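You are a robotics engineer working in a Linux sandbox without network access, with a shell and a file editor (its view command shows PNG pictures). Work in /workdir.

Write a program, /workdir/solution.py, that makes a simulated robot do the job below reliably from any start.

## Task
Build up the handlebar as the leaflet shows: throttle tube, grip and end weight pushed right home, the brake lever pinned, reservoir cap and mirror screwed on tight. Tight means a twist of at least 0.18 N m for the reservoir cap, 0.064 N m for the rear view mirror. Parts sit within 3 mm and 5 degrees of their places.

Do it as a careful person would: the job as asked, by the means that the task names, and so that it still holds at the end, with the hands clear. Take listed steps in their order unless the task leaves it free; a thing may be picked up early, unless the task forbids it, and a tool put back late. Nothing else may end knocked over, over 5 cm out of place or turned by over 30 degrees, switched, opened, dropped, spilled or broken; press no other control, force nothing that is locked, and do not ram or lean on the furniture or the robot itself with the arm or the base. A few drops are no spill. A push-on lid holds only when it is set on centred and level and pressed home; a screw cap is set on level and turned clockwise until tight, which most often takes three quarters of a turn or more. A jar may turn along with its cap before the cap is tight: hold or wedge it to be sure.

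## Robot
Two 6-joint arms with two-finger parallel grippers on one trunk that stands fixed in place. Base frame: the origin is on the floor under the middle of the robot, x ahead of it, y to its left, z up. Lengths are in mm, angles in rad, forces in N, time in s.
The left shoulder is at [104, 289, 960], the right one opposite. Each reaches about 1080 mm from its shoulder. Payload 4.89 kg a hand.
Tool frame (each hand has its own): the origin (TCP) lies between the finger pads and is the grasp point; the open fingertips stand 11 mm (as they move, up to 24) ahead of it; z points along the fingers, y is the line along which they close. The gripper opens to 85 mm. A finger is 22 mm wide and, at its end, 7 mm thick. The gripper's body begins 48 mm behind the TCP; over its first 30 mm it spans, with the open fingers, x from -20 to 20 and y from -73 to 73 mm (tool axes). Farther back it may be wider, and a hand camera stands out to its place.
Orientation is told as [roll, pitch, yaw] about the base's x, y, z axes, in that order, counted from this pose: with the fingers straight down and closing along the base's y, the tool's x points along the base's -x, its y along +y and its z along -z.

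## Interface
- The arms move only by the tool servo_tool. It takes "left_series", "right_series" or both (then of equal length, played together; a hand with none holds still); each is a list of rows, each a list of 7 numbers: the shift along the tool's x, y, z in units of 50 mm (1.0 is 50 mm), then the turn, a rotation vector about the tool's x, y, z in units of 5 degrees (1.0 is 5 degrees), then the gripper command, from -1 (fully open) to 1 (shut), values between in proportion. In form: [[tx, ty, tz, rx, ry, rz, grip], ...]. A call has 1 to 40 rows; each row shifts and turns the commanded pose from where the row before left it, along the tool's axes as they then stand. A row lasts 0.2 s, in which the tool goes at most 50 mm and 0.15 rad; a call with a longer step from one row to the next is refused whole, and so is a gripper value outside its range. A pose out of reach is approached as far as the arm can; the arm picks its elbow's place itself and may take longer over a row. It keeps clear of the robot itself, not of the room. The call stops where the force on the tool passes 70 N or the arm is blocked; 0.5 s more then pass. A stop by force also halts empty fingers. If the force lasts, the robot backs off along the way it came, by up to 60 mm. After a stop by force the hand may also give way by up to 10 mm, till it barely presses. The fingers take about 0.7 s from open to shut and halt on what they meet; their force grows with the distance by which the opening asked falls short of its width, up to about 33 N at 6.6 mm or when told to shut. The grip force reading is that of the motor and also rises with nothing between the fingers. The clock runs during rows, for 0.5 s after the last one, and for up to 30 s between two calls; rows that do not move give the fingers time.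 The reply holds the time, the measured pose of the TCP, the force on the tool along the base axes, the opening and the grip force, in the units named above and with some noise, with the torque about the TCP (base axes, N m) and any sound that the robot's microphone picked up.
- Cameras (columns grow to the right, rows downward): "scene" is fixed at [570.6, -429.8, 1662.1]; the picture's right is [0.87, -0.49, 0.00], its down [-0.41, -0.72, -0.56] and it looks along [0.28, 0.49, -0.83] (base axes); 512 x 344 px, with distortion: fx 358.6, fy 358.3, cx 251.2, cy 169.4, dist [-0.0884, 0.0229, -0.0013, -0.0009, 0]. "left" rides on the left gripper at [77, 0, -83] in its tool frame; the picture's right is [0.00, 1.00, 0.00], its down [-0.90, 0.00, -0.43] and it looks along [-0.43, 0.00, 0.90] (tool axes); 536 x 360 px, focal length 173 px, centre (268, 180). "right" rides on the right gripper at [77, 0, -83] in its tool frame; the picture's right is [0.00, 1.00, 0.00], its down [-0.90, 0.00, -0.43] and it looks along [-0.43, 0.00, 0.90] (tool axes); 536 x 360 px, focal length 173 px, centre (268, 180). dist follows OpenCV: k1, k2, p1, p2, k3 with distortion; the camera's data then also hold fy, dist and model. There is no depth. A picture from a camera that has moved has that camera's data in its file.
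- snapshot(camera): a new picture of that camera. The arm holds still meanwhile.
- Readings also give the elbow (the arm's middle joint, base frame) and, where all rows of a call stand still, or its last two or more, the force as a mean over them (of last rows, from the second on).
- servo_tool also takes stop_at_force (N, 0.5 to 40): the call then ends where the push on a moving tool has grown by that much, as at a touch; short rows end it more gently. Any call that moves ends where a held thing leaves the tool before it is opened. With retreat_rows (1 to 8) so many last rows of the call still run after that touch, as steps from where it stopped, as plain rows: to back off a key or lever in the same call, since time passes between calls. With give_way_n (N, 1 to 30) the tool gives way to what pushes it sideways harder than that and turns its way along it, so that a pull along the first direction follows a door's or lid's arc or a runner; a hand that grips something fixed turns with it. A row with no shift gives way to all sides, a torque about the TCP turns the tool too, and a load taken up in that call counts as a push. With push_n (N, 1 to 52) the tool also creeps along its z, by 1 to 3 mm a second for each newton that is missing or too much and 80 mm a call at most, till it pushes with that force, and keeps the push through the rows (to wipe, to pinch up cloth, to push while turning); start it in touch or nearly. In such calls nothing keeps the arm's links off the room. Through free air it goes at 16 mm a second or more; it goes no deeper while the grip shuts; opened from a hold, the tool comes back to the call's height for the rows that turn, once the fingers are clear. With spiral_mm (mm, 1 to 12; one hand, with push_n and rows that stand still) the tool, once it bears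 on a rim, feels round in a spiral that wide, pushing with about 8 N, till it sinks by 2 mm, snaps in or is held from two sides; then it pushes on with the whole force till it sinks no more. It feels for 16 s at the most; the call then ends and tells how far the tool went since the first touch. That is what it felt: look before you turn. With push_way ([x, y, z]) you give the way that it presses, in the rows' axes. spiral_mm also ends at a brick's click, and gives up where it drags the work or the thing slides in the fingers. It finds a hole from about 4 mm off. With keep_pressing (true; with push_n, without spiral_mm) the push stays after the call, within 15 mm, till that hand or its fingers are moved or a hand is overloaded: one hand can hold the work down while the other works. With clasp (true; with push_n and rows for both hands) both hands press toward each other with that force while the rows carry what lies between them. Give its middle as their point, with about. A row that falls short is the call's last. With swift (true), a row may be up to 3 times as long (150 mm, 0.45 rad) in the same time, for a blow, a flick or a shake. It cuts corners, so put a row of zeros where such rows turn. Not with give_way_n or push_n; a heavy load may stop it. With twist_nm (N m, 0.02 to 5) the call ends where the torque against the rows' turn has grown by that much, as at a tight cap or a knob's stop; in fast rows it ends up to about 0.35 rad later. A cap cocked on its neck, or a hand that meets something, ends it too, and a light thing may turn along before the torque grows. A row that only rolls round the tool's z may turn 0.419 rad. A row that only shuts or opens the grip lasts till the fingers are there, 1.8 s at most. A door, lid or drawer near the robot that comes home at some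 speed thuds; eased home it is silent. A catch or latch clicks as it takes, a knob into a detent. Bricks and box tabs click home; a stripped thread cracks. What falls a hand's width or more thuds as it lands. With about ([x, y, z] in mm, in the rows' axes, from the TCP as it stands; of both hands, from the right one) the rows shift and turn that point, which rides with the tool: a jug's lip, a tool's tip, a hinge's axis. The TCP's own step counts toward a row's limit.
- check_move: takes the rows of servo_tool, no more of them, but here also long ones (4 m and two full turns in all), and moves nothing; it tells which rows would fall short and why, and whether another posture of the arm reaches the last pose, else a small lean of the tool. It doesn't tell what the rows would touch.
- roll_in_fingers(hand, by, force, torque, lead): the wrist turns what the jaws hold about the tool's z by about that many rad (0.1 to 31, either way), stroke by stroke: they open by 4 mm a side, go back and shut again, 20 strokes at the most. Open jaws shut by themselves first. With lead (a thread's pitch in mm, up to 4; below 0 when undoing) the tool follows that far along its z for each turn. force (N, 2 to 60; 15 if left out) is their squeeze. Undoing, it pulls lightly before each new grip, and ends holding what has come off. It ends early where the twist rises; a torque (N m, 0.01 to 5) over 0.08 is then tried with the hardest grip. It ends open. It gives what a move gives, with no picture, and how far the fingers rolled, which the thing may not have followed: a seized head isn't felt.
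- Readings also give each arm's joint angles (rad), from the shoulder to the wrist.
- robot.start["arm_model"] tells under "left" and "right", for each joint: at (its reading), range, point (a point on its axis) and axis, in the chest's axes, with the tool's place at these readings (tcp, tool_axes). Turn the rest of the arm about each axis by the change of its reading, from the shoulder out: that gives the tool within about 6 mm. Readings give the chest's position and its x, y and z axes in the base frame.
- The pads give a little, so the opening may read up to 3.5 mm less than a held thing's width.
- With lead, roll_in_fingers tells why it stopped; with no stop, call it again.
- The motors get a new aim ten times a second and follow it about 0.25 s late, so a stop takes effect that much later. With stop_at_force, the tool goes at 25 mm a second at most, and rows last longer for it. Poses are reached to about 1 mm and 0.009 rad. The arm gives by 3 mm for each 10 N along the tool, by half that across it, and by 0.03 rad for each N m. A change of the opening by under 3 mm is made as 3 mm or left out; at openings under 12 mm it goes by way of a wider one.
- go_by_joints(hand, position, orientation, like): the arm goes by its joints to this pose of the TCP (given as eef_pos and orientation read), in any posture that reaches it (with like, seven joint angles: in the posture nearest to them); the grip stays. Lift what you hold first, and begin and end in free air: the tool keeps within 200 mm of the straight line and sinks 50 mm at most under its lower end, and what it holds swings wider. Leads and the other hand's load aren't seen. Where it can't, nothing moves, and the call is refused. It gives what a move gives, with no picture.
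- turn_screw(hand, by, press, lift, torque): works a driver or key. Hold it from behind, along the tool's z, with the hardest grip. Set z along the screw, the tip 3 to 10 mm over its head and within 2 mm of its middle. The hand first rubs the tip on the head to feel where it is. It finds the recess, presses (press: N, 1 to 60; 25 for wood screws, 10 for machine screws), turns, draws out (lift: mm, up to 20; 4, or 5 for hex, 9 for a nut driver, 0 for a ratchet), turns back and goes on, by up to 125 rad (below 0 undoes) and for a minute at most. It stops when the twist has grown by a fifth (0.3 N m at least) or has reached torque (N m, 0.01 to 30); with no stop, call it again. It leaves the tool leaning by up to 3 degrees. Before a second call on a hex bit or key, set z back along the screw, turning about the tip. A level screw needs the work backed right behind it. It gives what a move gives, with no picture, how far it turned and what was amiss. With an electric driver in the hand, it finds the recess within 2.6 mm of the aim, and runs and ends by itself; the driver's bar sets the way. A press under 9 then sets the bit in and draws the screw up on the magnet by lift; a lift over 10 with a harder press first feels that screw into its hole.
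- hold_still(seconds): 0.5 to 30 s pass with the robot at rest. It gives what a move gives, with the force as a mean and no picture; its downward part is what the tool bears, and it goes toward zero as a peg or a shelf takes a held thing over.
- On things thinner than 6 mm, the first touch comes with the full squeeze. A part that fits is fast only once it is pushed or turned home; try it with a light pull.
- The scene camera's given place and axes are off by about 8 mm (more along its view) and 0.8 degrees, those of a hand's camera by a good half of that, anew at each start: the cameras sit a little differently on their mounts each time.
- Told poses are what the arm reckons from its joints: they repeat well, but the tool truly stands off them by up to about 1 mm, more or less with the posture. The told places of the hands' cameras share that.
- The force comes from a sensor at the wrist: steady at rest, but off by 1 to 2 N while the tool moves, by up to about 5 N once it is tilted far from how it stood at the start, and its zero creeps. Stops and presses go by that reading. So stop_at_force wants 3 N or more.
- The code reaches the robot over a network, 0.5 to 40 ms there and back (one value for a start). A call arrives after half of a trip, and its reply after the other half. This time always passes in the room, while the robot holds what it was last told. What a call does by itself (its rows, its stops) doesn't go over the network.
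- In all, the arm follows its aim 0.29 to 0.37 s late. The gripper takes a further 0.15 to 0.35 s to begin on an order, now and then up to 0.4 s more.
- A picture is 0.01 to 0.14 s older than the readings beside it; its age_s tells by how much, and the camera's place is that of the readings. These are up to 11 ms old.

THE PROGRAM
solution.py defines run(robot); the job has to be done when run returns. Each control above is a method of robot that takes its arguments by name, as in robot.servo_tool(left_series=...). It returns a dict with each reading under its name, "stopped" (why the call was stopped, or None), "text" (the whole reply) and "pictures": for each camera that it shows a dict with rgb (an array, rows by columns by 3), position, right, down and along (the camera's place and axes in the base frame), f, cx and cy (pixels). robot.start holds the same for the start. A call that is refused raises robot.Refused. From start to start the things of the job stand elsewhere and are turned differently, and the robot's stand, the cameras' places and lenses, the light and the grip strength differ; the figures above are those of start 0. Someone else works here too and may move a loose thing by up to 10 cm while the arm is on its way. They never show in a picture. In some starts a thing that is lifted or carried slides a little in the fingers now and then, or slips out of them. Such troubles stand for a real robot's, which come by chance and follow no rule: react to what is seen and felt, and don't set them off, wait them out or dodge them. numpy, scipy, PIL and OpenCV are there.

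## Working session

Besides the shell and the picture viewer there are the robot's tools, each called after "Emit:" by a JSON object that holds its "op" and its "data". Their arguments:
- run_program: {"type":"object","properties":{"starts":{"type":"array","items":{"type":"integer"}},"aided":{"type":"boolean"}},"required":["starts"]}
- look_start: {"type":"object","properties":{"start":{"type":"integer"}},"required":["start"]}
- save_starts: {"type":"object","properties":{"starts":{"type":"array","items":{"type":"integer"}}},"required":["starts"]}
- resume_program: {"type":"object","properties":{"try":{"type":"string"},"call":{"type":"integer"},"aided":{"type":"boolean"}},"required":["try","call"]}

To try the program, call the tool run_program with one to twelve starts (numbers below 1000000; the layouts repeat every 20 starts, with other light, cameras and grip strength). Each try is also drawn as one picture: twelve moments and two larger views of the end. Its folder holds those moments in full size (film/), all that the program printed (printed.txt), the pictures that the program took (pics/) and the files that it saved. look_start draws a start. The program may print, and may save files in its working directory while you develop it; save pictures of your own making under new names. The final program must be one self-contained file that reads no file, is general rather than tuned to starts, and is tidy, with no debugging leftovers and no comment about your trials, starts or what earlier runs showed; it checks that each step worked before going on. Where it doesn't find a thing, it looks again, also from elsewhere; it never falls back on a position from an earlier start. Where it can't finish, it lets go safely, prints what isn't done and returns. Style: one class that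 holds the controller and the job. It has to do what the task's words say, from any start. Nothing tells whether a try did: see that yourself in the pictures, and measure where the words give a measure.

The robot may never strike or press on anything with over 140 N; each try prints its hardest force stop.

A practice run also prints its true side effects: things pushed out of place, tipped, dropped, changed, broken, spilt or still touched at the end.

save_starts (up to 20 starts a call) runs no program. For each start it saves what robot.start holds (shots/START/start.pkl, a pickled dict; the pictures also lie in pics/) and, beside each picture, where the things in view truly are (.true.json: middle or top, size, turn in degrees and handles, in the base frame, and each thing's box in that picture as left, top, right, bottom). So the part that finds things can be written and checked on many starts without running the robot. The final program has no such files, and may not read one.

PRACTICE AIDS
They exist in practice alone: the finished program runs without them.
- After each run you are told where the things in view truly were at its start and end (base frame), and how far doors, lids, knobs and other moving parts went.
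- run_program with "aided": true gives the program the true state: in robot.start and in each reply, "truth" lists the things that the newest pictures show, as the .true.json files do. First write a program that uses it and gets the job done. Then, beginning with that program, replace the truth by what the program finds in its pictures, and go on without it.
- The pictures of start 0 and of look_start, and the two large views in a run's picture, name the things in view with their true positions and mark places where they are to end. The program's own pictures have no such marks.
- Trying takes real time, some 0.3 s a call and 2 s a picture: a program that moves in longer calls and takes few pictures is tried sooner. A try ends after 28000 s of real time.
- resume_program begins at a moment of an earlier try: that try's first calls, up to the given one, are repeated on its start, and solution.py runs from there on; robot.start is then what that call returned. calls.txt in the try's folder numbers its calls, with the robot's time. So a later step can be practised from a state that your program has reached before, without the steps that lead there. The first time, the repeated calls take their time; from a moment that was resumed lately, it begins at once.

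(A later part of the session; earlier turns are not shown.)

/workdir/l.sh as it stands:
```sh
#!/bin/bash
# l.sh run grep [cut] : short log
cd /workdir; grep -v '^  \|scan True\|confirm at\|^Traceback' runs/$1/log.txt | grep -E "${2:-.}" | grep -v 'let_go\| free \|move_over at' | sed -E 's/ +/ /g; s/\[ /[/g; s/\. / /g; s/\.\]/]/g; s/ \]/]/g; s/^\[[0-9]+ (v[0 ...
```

Emit:
{"op": "run_program", "data": {"starts": [13,33,53,73,10,30,5,25], "aided": true}}

```text
start 13: the program ran to its end; ended at 277 s after 99 calls; force stops 0; side effects: none; picture: runs/069_start13/film.png
truly, at the start (base frame, mm): throttle tube middle [709.0, -288.0, 782.0], turned -39.0 degrees; rubber grip middle [709.0, 200.0, 786.0], turned -119.0 degrees; bar end weight middle [689.0, -126.0, 776.0], turned -93.0 degrees; brake lever middle [911.0, -265.0, 770.0], turned -90.0 degrees; pivot pin middle [967.0, -87.0, 760.0], turned 180.0 degrees; rubber diaphragm middle [950.0, 130.0, 760.0], turned 30.0 degrees; diaphragm plate middle [744.0, 322.0, 759.0], turned 129.0 degrees; reservoir cap middle [869.0, 195.0, 763.0], turned -90.0 degrees; rear view mirror middle [929.0, 265.0, 835.0], turned -90.0 degrees
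truly, at the end (base frame, mm): throttle tube middle [709.0, -288.0, 782.0], turned -23.0 degrees; rubber grip middle [709.0, 200.0, 786.0], turned -123.0 degrees; bar end weight middle [689.0, -126.0, 776.0], turned -93.0 degrees; brake lever middle [911.0, -265.0, 770.0], turned -90.0 degrees; pivot pin middle [690.0, -26.0, 761.0], turned -1.0 degrees; rubber diaphragm middle [940.0, 136.0, 760.0], turned 35.0 degrees; diaphragm plate middle [744.0, 322.0, 759.0], turned 130.0 degrees; reservoir cap middle [869.0, 195.0, 763.0], turned -90.0 degrees; rear view mirror middle [929.0, 265.0, 835.0], turned -90.0 degrees; handlebar middle [819.0, -4.0, 812.0], turned -90.0 degrees; handlebar board middle [804.0, -30.0, 761.0], turned -90.0 degrees; handlebar leaflet middle [1117.0, 49.0, 873.0], turned -88.0 degrees

start 33: the program ran to its end; ended at 320 s after 116 calls; force stops 0; side effects: none; picture: runs/069_start33/film.png
truly, at the start (base frame, mm): throttle tube middle [709.0, -287.0, 782.0], turned -39.0 degrees; rubber grip middle [709.0, 201.0, 786.0], turned -119.0 degrees; bar end weight middle [689.0, -126.0, 776.0], turned -93.0 degrees; brake lever middle [911.0, -265.0, 770.0], turned -90.0 degrees; pivot pin middle [967.0, -87.0, 760.0], turned 180.0 degrees; rubber diaphragm middle [950.0, 130.0, 760.0], turned 30.0 degrees; diaphragm plate middle [744.0, 322.0, 759.0], turned 129.0 degrees; reservoir cap middle [869.0, 195.0, 763.0], turned -90.0 degrees; rear view mirror middle [929.0, 265.0, 835.0], turned -90.0 degrees; handlebar middle [819.0, -4.0, 812.0], turned -90.0 degrees
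truly, at the end (base frame, mm): throttle tube middle [709.0, -288.0, 782.0], turned -27.0 degrees; rubber grip middle [709.0, 200.0, 786.0], turned -125.0 degrees; bar end weight middle [689.0, -126.0, 776.0], turned -93.0 degrees; brake lever middle [911.0, -265.0, 770.0], turned -90.0 degrees; pivot pin middle [689.0, -24.0, 760.0], turned 0.0 degrees; rubber diaphragm middle [950.0, 130.0, 760.0], turned 30.0 degrees; diaphragm plate middle [744.0, 322.0, 759.0], turned 128.0 degrees; reservoir cap middle [868.0, 195.0, 763.0], turned -90.0 degrees; rear view mirror middle [929.0, 265.0, 835.0], turned -90.0 degrees; handlebar middle [819.0, -4.0, 812.0], turned -90.0 degrees; handlebar board middle [804.0, -30.0, 761.0], turned -90.0 degrees; handlebar leaflet middle [1117.0, 49.0, 873.0], turned -88.0 degrees

start 53: the program ran to its end; ended at 277 s after 101 calls; force stops 0; side effects: none; picture: runs/069_start53/film.png
truly, at the start (base frame, mm): throttle tube middle [709.0, -288.0, 782.0], turned -39.0 degrees; rubber grip middle [709.0, 200.0, 786.0], turned -119.0 degrees; bar end weight middle [689.0, -126.0, 776.0], turned -93.0 degrees; brake lever middle [911.0, -265.0, 770.0], turned -90.0 degrees; pivot pin middle [967.0, -87.0, 760.0], turned 180.0 degrees; rubber diaphragm middle [950.0, 130.0, 760.0], turned 30.0 degrees; diaphragm plate middle [744.0, 322.0, 759.0], turned 129.0 degrees; reservoir cap middle [869.0, 195.0, 763.0], turned -90.0 degrees; rear view mirror middle [929.0, 265.0, 835.0], turned -90.0 degrees; handlebar middle [819.0, -4.0, 812.0], turned -90.0 degrees
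truly, at the end (base frame, mm): throttle tube middle [709.0, -288.0, 782.0], turned -17.0 degrees; rubber grip middle [709.0, 200.0, 786.0], turned -103.0 degrees; bar end weight middle [689.0, -126.0, 776.0], turned -93.0 degrees; brake lever middle [911.0, -265.0, 770.0], turned -90.0 degrees; pivot pin middle [689.0, -25.0, 759.0], turned -2.0 degrees; rubber diaphragm middle [939.0, 136.0, 760.0], turned 31.0 degrees; reservoir cap middle [869.0, 195.0, 763.0], turned -90.0 degrees; rear view mirror middle [929.0, 265.0, 835.0], turned -90.0 degrees; handlebar middle [819.0, -4.0, 812.0], turned -90.0 degrees; handlebar board middle [804.0, -30.0, 761.0], turned -90.0 degrees; handlebar leaflet middle [1117.0, 49.0, 873.0], turned -88.0 degrees

start 73: the program ran to its end; ended at 297 s after 102 calls; force stops 0; side effects: none; picture: runs/069_start73/film.png
truly, at the start (base frame, mm): throttle tube middle [709.0, -288.0, 782.0], turned -39.0 degrees; rubber grip middle [709.0, 200.0, 786.0], turned -119.0 degrees; bar end weight middle [689.0, -126.0, 776.0], turned -93.0 degrees; brake lever middle [911.0, -265.0, 770.0], turned -90.0 degrees; pivot pin middle [967.0, -87.0, 760.0], turned 180.0 degrees; rubber diaphragm middle [950.0, 130.0, 760.0], turned 30.0 degrees; diaphragm plate middle [744.0, 322.0, 759.0], turned 129.0 degrees; reservoir cap middle [869.0, 195.0, 763.0], turned -90.0 degrees; rear view mirror middle [929.0, 265.0, 835.0], turned -90.0 degrees; handlebar middle [819.0, -4.0, 812.0], turned -90.0 degrees
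truly, at the end (base frame, mm): throttle tube middle [709.0, -288.0, 782.0], turned -16.0 degrees; rubber grip middle [709.0, 200.0, 786.0], turned -126.0 degrees; bar end weight middle [689.0, -126.0, 776.0], turned -93.0 degrees; brake lever middle [911.0, -265.0, 770.0], turned -90.0 degrees; pivot pin middle [689.0, -25.0, 760.0], turned 0.0 degrees; rubber diaphragm middle [923.0, 49.0, 760.0], turned 24.0 degrees; reservoir cap middle [869.0, 195.0, 763.0], turned -90.0 degrees; rear view mirror middle [929.0, 265.0, 835.0], turned -90.0 degrees; handlebar middle [819.0, -4.0, 812.0], turned -90.0 degrees; handlebar board middle [804.0, -30.0, 761.0], turned -90.0 degrees; handlebar leaflet middle [1117.0, 49.0, 873.0], turned -88.0 degrees

start 10: the program ran to its end; ended at 322 s after 114 calls; force stops 0; side effects: none; picture: runs/069_start10/film.png
truly, at the start (base frame, mm): throttle tube middle [709.0, -288.0, 782.0], turned -35.0 degrees; rubber grip middle [709.0, 200.0, 786.0], turned -120.0 degrees; bar end weight middle [689.0, -126.0, 776.0], turned -92.0 degrees; brake lever middle [911.0, -265.0, 770.0], turned -90.0 degrees; pivot pin middle [1009.0, -123.0, 746.0], turned 82.0 degrees; rubber diaphragm middle [886.0, 373.0, 746.0], turned 59.0 degrees; diaphragm plate middle [879.0, 256.0, 759.0], turned -79.0 degrees; reservoir cap middle [843.0, 186.0, 763.0], turned -77.0 degrees; rear view mirror middle [929.0, 265.0, 835.0], turned -90.0 degrees; handlebar middle [819.0, -4.0, 812.0], turned -90.0 degrees
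truly, at the end (base frame, mm): throttle tube middle [709.0, -288.0, 782.0], turned -27.0 degrees; rubber grip middle [709.0, 200.0, 786.0], turned -128.0 degrees; bar end weight middle [689.0, -126.0, 776.0], turned -93.0 degrees; brake lever middle [911.0, -265.0, 770.0], turned -90.0 degrees; pivot pin middle [690.0, -26.0, 760.0], turned 180.0 degrees; rubber diaphragm middle [886.0, 373.0, 746.0], turned 59.0 degrees; diaphragm plate middle [879.0, 256.0, 759.0], turned -78.0 degrees; reservoir cap middle [842.0, 186.0, 763.0], turned -77.0 degrees; rear view mirror middle [929.0, 265.0, 835.0], turned -90.0 degrees; handlebar middle [819.0, -4.0, 812.0], turned -90.0 degrees; handlebar board middle [804.0, -30.0, 761.0], turned -90.0 degrees; handlebar leaflet middle [1139.0, 0.0, 873.0], turned -96.0 degrees
Trying anew: the pin is no longer where it was seen.

start 30: the program ran to its end; ended at 326 s after 122 calls; force stops 0; side effects: none; picture: runs/069_start30/film.png
truly, at the start (base frame, mm): throttle tube middle [709.0, -288.0, 782.0], turned -35.0 degrees; rubber grip middle [709.0, 200.0, 786.0], turned -120.0 degrees; bar end weight middle [689.0, -126.0, 776.0], turned -92.0 degrees; brake lever middle [911.0, -265.0, 770.0], turned -90.0 degrees; pivot pin middle [1009.0, -123.0, 746.0], turned 82.0 degrees; rubber diaphragm middle [886.0, 373.0, 746.0], turned 59.0 degrees; diaphragm plate middle [879.0, 256.0, 759.0], turned -79.0 degrees; reservoir cap middle [843.0, 186.0, 763.0], turned -77.0 degrees; rear view mirror middle [929.0, 265.0, 835.0], turned -90.0 degrees; handlebar middle [819.0, -4.0, 812.0], turned -90.0 degrees
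truly, at the end (base frame, mm): throttle tube middle [709.0, -288.0, 782.0], turned -19.0 degrees; rubber grip middle [709.0, 200.0, 786.0], turned -114.0 degrees; bar end weight middle [689.0, -126.0, 776.0], turned -93.0 degrees; brake lever middle [911.0, -265.0, 770.0], turned -90.0 degrees; pivot pin middle [688.0, -27.0, 761.0], turned -180.0 degrees; rubber diaphragm middle [866.0, 385.0, 746.0], turned 60.0 degrees; diaphragm plate middle [879.0, 256.0, 759.0], turned -78.0 degrees; reservoir cap middle [843.0, 186.0, 763.0], turned -77.0 degrees; rear view mirror middle [929.0, 265.0, 835.0], turned -90.0 degrees; handlebar middle [819.0, -4.0, 812.0], turned -90.0 degrees; handlebar board middle [804.0, -30.0, 761.0], turned -90.0 degrees; handlebar leaflet middle [1139.0, 0.0, 873.0], turned -96.0 degrees
Trying anew: the fingers met something before the pin.

start 5: the program ran to its end; ended at 324 s after 116 calls; force stops 0; side effects: none; picture: runs/069_start5/film.png
truly, at the start (base frame, mm): throttle tube middle [709.0, -287.0, 782.0], turned -39.0 degrees; rubber grip middle [709.0, 201.0, 786.0], turned -120.0 degrees; bar end weight middle [689.0, -126.0, 776.0], turned -93.0 degrees; brake lever middle [911.0, -265.0, 770.0], turned -90.0 degrees; pivot pin middle [962.0, -107.0, 760.0], turned 85.0 degrees; rubber diaphragm middle [937.0, 175.0, 760.0], turned 76.0 degrees; diaphragm plate middle [714.0, 325.0, 759.0], turned 153.0 degrees; reservoir cap middle [853.0, 209.0, 763.0], turned -169.0 degrees; rear view mirror middle [929.0, 265.0, 835.0], turned -90.0 degrees; handlebar middle [819.0, -4.0, 812.0], turned -90.0 degrees
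truly, at the end (base frame, mm): throttle tube middle [709.0, -288.0, 782.0], turned -23.0 degrees; rubber grip middle [709.0, 200.0, 786.0], turned -128.0 degrees; bar end weight middle [689.0, -126.0, 776.0], turned -93.0 degrees; brake lever middle [911.0, -265.0, 770.0], turned -90.0 degrees; pivot pin middle [691.0, -26.0, 761.0], turned 1.0 degrees; diaphragm plate middle [714.0, 325.0, 759.0], turned 153.0 degrees; reservoir cap middle [853.0, 209.0, 763.0], turned -169.0 degrees; rear view mirror middle [929.0, 265.0, 835.0], turned -90.0 degrees; handlebar middle [819.0, -4.0, 812.0], turned -90.0 degrees; handlebar board middle [804.0, -30.0, 761.0], turned -90.0 degrees
Trying anew: the fingers closed to 0.0 mm on the pin.

start 25: the program ran to its end; ended at 399 s after 154 calls; force stops 0; side effects: none; picture: runs/069_start25/film.png
truly, at the start (base frame, mm): throttle tube middle [709.0, -288.0, 782.0], turned -39.0 degrees; rubber grip middle [709.0, 200.0, 786.0], turned -120.0 degrees; bar end weight middle [689.0, -126.0, 776.0], turned -93.0 degrees; brake lever middle [911.0, -265.0, 770.0], turned -90.0 degrees; pivot pin middle [962.0, -107.0, 760.0], turned 85.0 degrees; rubber diaphragm middle [937.0, 175.0, 760.0], turned 76.0 degrees; diaphragm plate middle [714.0, 325.0, 759.0], turned 153.0 degrees; reservoir cap middle [853.0, 209.0, 763.0], turned -169.0 degrees; rear view mirror middle [929.0, 265.0, 835.0], turned -90.0 degrees
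truly, at the end (base frame, mm): throttle tube middle [709.0, -288.0, 782.0], turned -93.0 degrees; rubber grip middle [709.0, 200.0, 786.0], turned 0.0 degrees; bar end weight middle [689.0, -126.0, 776.0], turned -93.0 degrees; brake lever middle [911.0, -265.0, 770.0], turned -90.0 degrees; pivot pin middle [689.0, -25.0, 760.0], turned 0.0 degrees; rubber diaphragm middle [671.0, 253.0, 760.0], turned 128.0 degrees; diaphragm plate middle [714.0, 325.0, 759.0], turned 153.0 degrees; reservoir cap middle [853.0, 209.0, 763.0], turned -169.0 degrees; rear view mirror middle [929.0, 265.0, 835.0], turned -90.0 degrees; handlebar middle [819.0, -4.0, 812.0], turned -90.0 degrees; handlebar board middle [804.0, -30.0, 761.0], turned -90.0 degrees; handlebar leaflet middle [1118.0, 18.0, 873.0], turned -94.0 degrees
```

```bash
cd /workdir && for n in 13 33 53 73 10 30 5 25; do echo "-- $n"; ./l.sh 069_start$n "locate|drag|push|take|STOP" 150 | sed -E 's/ s\.[0-9./,]+//; s/ tilt [0-9]+ ERR/ E/'| grep -v "cap\|plate" | cut -c1-90; done; ./l.sh 069_start13 "plate|cap" 150
```

```text
-- 13
v15 pin locate at [162.5 -57.6 6.6] E [0.3 -0.8 1.6] tilt 90
v17 pin push False at [162.4 -57.3 6] tilt 87
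v18 pin take at [162.3 -56.7 6.7] tilt 90 r w32.1 F[-0.4 1.1 3.4]
v19 pin push True off [-154.4 -30.4 -62.4] 90.4 r w32.1 F[0.3 0 1.9]
v22 pin locate at [-114.5 4.5 5.7] E [0.4 0.3 -0.2] tilt 90
v31 diaphragm locate at [145.7 161 5.8] E [0.6 0.8 0.9] tilt 0
v31 diaphragm push True at [145.7 161 5.8] tilt 0
v31 diaphragm drag at [145.7 161 5.8] tilt 0
v34 diaphragm locate at [135.5 167.8 5.4] E [0.3 1.7 0.5] tilt 0
-- 33
v18 pin locate at [107 -52.5 7.2] E [-0.2 0.6 -0.7] tilt 90
v18 pin push True at [107 -52.5 7.2] tilt 88
v18 pin drag at [107 -52.5 7.2] tilt 88
v21 pin locate at [103.8 -53.4 6.5] E [-0.4 -0.3 0.6] tilt 80
v23 pin push False at [103.8 -53.4 6.6] tilt 78
v24 pin take off [60.9 -118.7 -66.9] 77.4 r w12.8 F[-1.6 0.1 3.7]
v25 pin push True off [-154.9 -28.5 -62.3] 89.7 r w12.8 F[-0.3 0.6 1.5]
v28 pin locate at [-114.8 5.9 6.9] E [0.1 -0.1 -0] tilt 90
-- 53
v15 pin locate at [163.1 -58 5.4] E [0.4 -1.5 0.1] tilt 90
v17 pin push False at [163.3 -58.1 5.1] tilt 84
v18 pin take at [162.2 -58.1 4.6] tilt 82 r w12.9 F[-4.1 -1.5 2.5]
v19 pin push True off [-154.8 -30.4 -62.5] 89.8 r w12.9 F[1.1 -0.5 2.4]
v22 pin locate at [-114.7 5.4 4.3] E [0.7 -0 0.1] tilt 80
v31 diaphragm locate at [145.9 160.1 5.4] E [0.3 -0.3 0.1] tilt 0
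v31 diaphragm push True at [145.9 160.1 5.4] tilt 0
v31 diaphragm drag at [145.9 160.1 5.4] tilt 0
v34 diaphragm locate at [134.9 166.8 5.1] E [0.3 0.3 -0.1] tilt 0
-- 73
v15 pin locate at [163.2 -57 7.4] E [-0.1 -0.2 0.2] tilt 90
v17 pin push True at [163.4 -57 7.4] tilt 88
v18 pin take at [163.6 -57 7.4] tilt 88 r w12.9 F[-0.9 -0.1 -1.1]
v19 pin push True off [-154.8 -29.7 -61.9] 90.2 r w12.9 F[0.1 -0.8 1]
v22 pin locate at [-114.3 5.1 7.1] E [0.4 -0 -0.1] tilt 90
v25 diaphragm locate at [145.6 159.8 5.9] E [-0.6 -0.4 -1.3] tilt 0
v25 diaphragm push False at [145.6 159.8 5.9] tilt 0
v25 diaphragm drag at [145.6 159.8 5.9] tilt 0
v31 diaphragm locate at [118.2 79 6.1] E [-1.1 -0.2 -1.1] tilt 0
-- 10
v15 pin locate at [205.6 -92.9 -6.9] E [-0.3 0.1 1.7] tilt 90
v16 pin take FAILED the pin is no longer where it was seen at [205.4 -93 -6.7] E [10.6 -50
v22 pin locate at [194.5 -42.9 -6.5] E [-0.3 0.2 1] tilt 90
v24 pin push False at [194.4 -42.8 -6.4] tilt 90
v25 pin take at [194.4 -43.4 -6.4] tilt 90 r w12.8 F[-0.8 0.2 0.1]
v26 pin push True off [-153.8 -30.3 -61.7] 90.2 r w12.8 F[-0.6 -0.2 2.1]
v29 pin locate at [-114.2 5 6.5] E [-1 1.1 1.1] tilt 90
-- 30
v15 pin locate at [204.8 -93 -6.9] E [0.1 -0.3 0.5] tilt 90
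v15 pin push True at [204.8 -93 -6.9] tilt 89
v15 pin drag at [204.8 -93 -6.9] tilt 89
v18 pin locate at [183.5 -80.4 -7.1] E [0.8 0.2 0.2] tilt 90
v20 pin take FAILED the fingers met something before the pin at [183.5 -80.5 -6.8] tilt 89
v23 pin locate at [183.4 -80.5 -7.1] E [0.6 0.2 0.3] tilt 90
v25 pin push False at [183.4 -80.5 -6.8] tilt 89
v26 pin take at [183.3 -80.8 -6.6] tilt 88 r w12.8 F[0.4 0.4 3.6]
v27 pin push True at [-115.3 3.4 7.9] tilt 90 r w12.8 F[-1 -0.8 1.1]
v30 pin locate at [-115.9 3.5 6.9] E [0.4 0.2 -0.8] tilt 90
v39 diaphragm locate at [81.9 403 -7] E [0.2 -0.3 0.3] tilt 0
v39 diaphragm push True at [81.9 403 -7] tilt 0
v39 diaphragm drag at [81.9 403 -7] tilt 0
v42 diaphragm locate at [61.5 415.2 -7.2] E [-0.2 -0.1 0.2] tilt 0
-- 5
v15 pin locate at [157.7 -77.6 6.5] E [0 -0.5 0.9] tilt 90
v17 pin push False at [157.4 -77.8 6.6] tilt 90
v18 pin take FAILED the fingers closed to 0.0 mm on the pin at [157.4 -77.7 6.6] tilt 90
v21 pin locate at [182.9 -95.7 -7.3] E [1.3 -0.6 1] tilt 80
v23 pin push False at [182.9 -95.6 -7.7] tilt 86
v24 pin take at [183.7 -97.1 -8.1] tilt 89 r w31.9 F[1.4 -0.9 3.8]
v25 pin push True off [-154.8 -30.4 -63.1] 90.1 r w31.9 F[0.6 0.7 1.4]
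v28 pin locate at [-112.1 4.4 6.1] E [1.3 0.5 -0.5] tilt 90
v31 diaphragm locate at [132.4 205 5.7] E [-0.2 0.1 0.1] tilt 0
v31 diaphragm push True at [132.4 205 5.7] tilt 0
v31 diaphragm drag at [132.4 205 5.7] tilt 0
v34 diaphragm locate at [104.4 212.8 5.7] E [-0.3 -0.1 0.1] tilt 0
-- 25
v15 pin locate at [157.2 -77.4 6.3] E [-0.3 -0.9 0.9] tilt 90
v15 pin push True at [157.2 -77.4 6.3] tilt 89
v15 pin drag at [157.2 -77.4 6.3] tilt 89
v18 pin locate at [156.7 -73.5 4.9] E [0.1 0 0.5] tilt 80
v20 pin push False at [156.7 -73.5 5] tilt 81
v21 pin take at [156.9 -73.3 5.2] tilt 81 r w12.8 F[0.1 0.2 0.3]
v22 pin push True at [-115.8 3.8 7.4] tilt 90 r w12.8 F[0.3 -0.4 2]
v25 pin locate at [-115.6 5.5 6.1] E [-0.1 0 0.7] tilt 90
v28 diaphragm locate at [132.9 205.5 6.1] E [0.4 0 0.7] tilt 0
v28 diaphragm push True at [132.9 205.5 6.1] tilt 0
v28 diaphragm drag at [132.9 205.5 6.1] tilt 0
v50 diaphragm locate at [-132.6 283.8 6.6] E [-0.2 0.4 1.2] tilt 0
v25 plate locate at [-60.2 352.8 4.8] tilt 1 s.65/66,.80/67,.59/70 ERR [0.7 0.6 0.8] tilt 0
v25 plate push True at [-60.2 352.8 4.8] tilt 1 s.65/66,.80/67,.59/70
v25 plate drag at [-60.2 352.8 4.8] tilt 1 s.65/66,.80/67,.59/70
v28 plate locate at [-60.2 352.7 5] tilt 1 s.65/68,.77/68,.58/72 ERR [0.7 0.6 1.1] tilt 0
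```

```bash
cd /workdir; wc -l src/*; cat mk.sh go.sh l.sh; cat src/f_plan.py
```

```text
  190 src/a_geo.py
  102 src/b_shapes.py
  137 src/c_parts.py
  185 src/d_motion.py
  297 src/e_vision.py
  110 src/f_plan.py
  575 src/g_job.py
    4 src/z_run.py
 1600 total
#!/bin/bash
# mk.sh [tail]
cd /workdir; cat src/[a-y]_*.py > lib.py; cat lib.py ${1:-src/z_run.py} > solution.py
#!/bin/bash
# go.sh [TO] : apply /tmp/e.py (if present), dev build; a failed edit leaves a solution that stops at once
cd /workdir; echo 'def run(robot): print("BUILD FAILED")' > solution.py
if [ -f /tmp/e.py ]; then PYTHONPATH=. python3 /tmp/e.py || exit 1; mv /tmp/e.py /tmp/e_last.py; fi
./mk.sh dev/tail.py; [ -n "$1" ] && echo "TO='$1'" >> solution.py
(cd /tmp && python3 -c "exec(open('/workdir/solution.py').read())") && echo BUILT $(date +%H:%M)
#!/bin/bash
# l.sh run grep [cut] : short log
cd /workdir; grep -v '^  \|scan True\|confirm at\|^Traceback' runs/$1/log.txt | grep -E "${2:-.}" | grep -v 'let_go\| free \|move_over at' | sed -E 's/ +/ /g; s/\[ /[/g; s/\. / /g; s/\.\]/]/g; s/ \]/]/g; s/^\[[0-9]+ (v[0-9]+) [0-9]+s\]/\1/; s/; the commanded pose.*//; s/check_hold/hold/' | cut -c1-${3:-130}

    # ---- Choosing hands and grasps

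    def stations(self, name, hand, grasp, pose, away, tilt=None):
        """Ways to stand at a part, the cheapest first: the tool at the part, backed off, and with the part moved away.

        tilt is the lean from the vertical that the tool must have, if it must have one.
        """
        found = []
        for turn in turns(name, pose):
            tool = turn @ grasp.pose
            off = abs(angle(tool[:3, 2], -Z) - (tilt or 0))
            if off < (75 if tilt is None else 5):
                tools = [tool, tool @ shift(Z * -STANDOFF), shift(away) @ tool]
                if self.spare(hand, tools[::2]) > 0:
                    cost = 0.6 * off + abs(self.posture(hand, tool)[1]) / 12 + 2 * max(25 - self.spare(hand, tools), 0)
                    found.append((cost, tools))
        return sorted(found, key=lambda station: station[0])

    def room(self, hand, legs, ignore):
        """The least gap on some legs, each poses and an opening. Brushing the leaflet, which is light, counts for less."""
        groups = self.obstacles(hand, (*ignore, "leaflet", OTHER[hand])), [(self.things["leaflet"].pose, SHAPES["leaflet"])]
        hard, soft = (min(self.clearance(hand, poses, opening, group) for poses, opening in legs) for group in groups)
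        return min(hard, max(soft, soft / 4))

    def roomiest(self, name, hand, grasp, stations, least):
        """Of some stations, the cheapest that leaves the arm the least gap, where little room counts as a cost."""
        best = (np.inf, None)
        ground = [(self.things[floor].pose, SHAPES[floor]) for floor in ("board", "bench")]
        for cost, (tool, backed, away) in stations:
            if cost >= best[0]:
                break
            legs = [([tool, *self.line(hand, tool, backed, 12)], grasp.opening),
                    ([tool, *self.line(hand, tool, away, 25)], grasp.width)]
            below = min(self.clearance(hand, poses[:1], opening, ground) for poses, opening in legs)
            if below > least - 1.2:
                gap = self.room(hand, legs, (name, "board", "bench"))
                cost += 8 * max(5 - gap, 0) + 2 * max(3 - below, 0) + 100 * max(CLEAR - min(below, gap), 0)
                if gap > least and cost < best[0]:
                    best = (cost, tool)
        return best

    def plan(self, name, stops, options=None, hands=HANDS, least=CLEAR):
        """The hand and the grasp that best serve a part at each of some stops, and the tool's pose at the first.

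        A grasp that has been tried again and again counts for less.
        """
        choices, best = [], (np.inf, None)
        for hand, grasp in product(hands, options or PARTS[name].grasps):
            stations = [self.stations(name, hand, grasp, *stop) for stop in stops]
            if all(stations):
                cost = grasp.cost + 25 * max(self.uses[hand, id(grasp)] - 1, 0)
                choices.append((cost + sum(found[0][0] for found in stations), cost, hand, grasp, stations))
        for bound, cost, hand, grasp, stations in sorted(choices, key=lambda choice: choice[0]):
            if bound >= best[0]:
                break
            tools = []
            for found in stations:
                more, tool = self.roomiest(name, hand, grasp, found, least) if cost < best[0] else (np.inf, None)
                cost += more
                tools.append(tool)
            if cost < best[0]:
                best = (cost, SimpleNamespace(hand=hand, grasp=grasp, tool=tools[0], cost=cost))
        return best[1]

    def plans(self, name, stop, options, hand):
        """A hand's plans for a part at a stop, one for each grasp that serves, the best first."""
        found = [self.plan(name, [stop], [grasp], [hand]) for grasp in options]
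        return sorted(filter(None, found), key=lambda plan: plan.cost)

    def meeting(self, name, giver, held, grasp):
        """Tool poses for a hand that holds a part and for the other, at which that one can take it over in the air."""
        taker, board = OTHER[giver], self.things["board"].pose
        obstacles = self.obstacles(giver, (name, taker))
        for roll in range(0, 360, 30 if name in ROUND else 360):
            taking = twist(Z * roll) @ grasp.pose
            points = np.vstack([carry(taking @ shift(Z * -gap), hand_points(round(grasp.opening))) for gap in (0, 15)])
            if min(gap_to(held.pose, hand_shape(round(width)), points) for width in (held.width, held.opening)) < 3:
                continue
            line = frame((held.pose + taking)[:3, 3] / 2, carry(taking, Z * -WRIST) - carry(held.pose, Z * -WRIST), (1, 2, 3))
            for height, yaw, spin in product((170, 230, 300), (0, 25, -25, 50, -50), range(0, 360, 20)):
                middle = (board[0, 3] - 90, 0, board[2, 3] + height)
                pose = frame(middle, carry(twist(Z * yaw), SIDE[taker] * Y), Z) @ twist(Z * spin) @ inverse(line)
                give, take = pose @ held.pose, pose @ taking
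                takes = [take, take @ shift(Z * -STANDOFF)]
                if min(self.spare(giver, [give, give @ shift(Z * -STANDOFF)]), self.spare(taker, takes)) > 12 \
                        and self.clearance(giver, [give], held.width, obstacles) > 25 \
                        and self.clearance(taker, takes, grasp.opening, obstacles + self.arm(giver, give, 0)[1:]) > 25:
                    return give, take
        return None

    def home(self, name):
        return self.things["jig"].pose @ PARTS[name].home

    def home_stop(self, name):
        part, jig = PARTS[name], self.things["jig"].pose
        away = jig[:3, :3] @ part.ready - self.home(name)[:3, 2] * part.short
        return self.home(name) @ shift(Z * part.short), away

    def resting_places(self, name):
        """Free places on the board from which a part can be taken to the jig, its holder first."""
        board, holder = self.things["board"].pose, PARTS[name].holder
        spots = sorted((board @ shift(-115, y, 0) for y in range(-160, 260, 30)), key=lambda spot: abs(spot[1, 3]))
        rests = {"pin": [LYING, twist(Z * 180) @ LYING], "mirror": [], "tube": [], "grip": [], "weight": []}.get(name, [UPRIGHT])
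        places = [(spot @ shift(Z * -lowest(name, rest)) @ rest, 25, "") for spot in spots for rest in rests]
        for pose, room, own in [(board @ holder, 0, "holders")] + places if holder is not None else places:
            points, others = carry(pose, cloud(name)), self.obstacles("left", (name, own, "board", "bench", "right"))
            free = all(gap_to(at, shape, points) > room for at, shape in others)
            if free and self.plan(name, [(pose, LIFT), self.home_stop(name)]):
                yield pose
```

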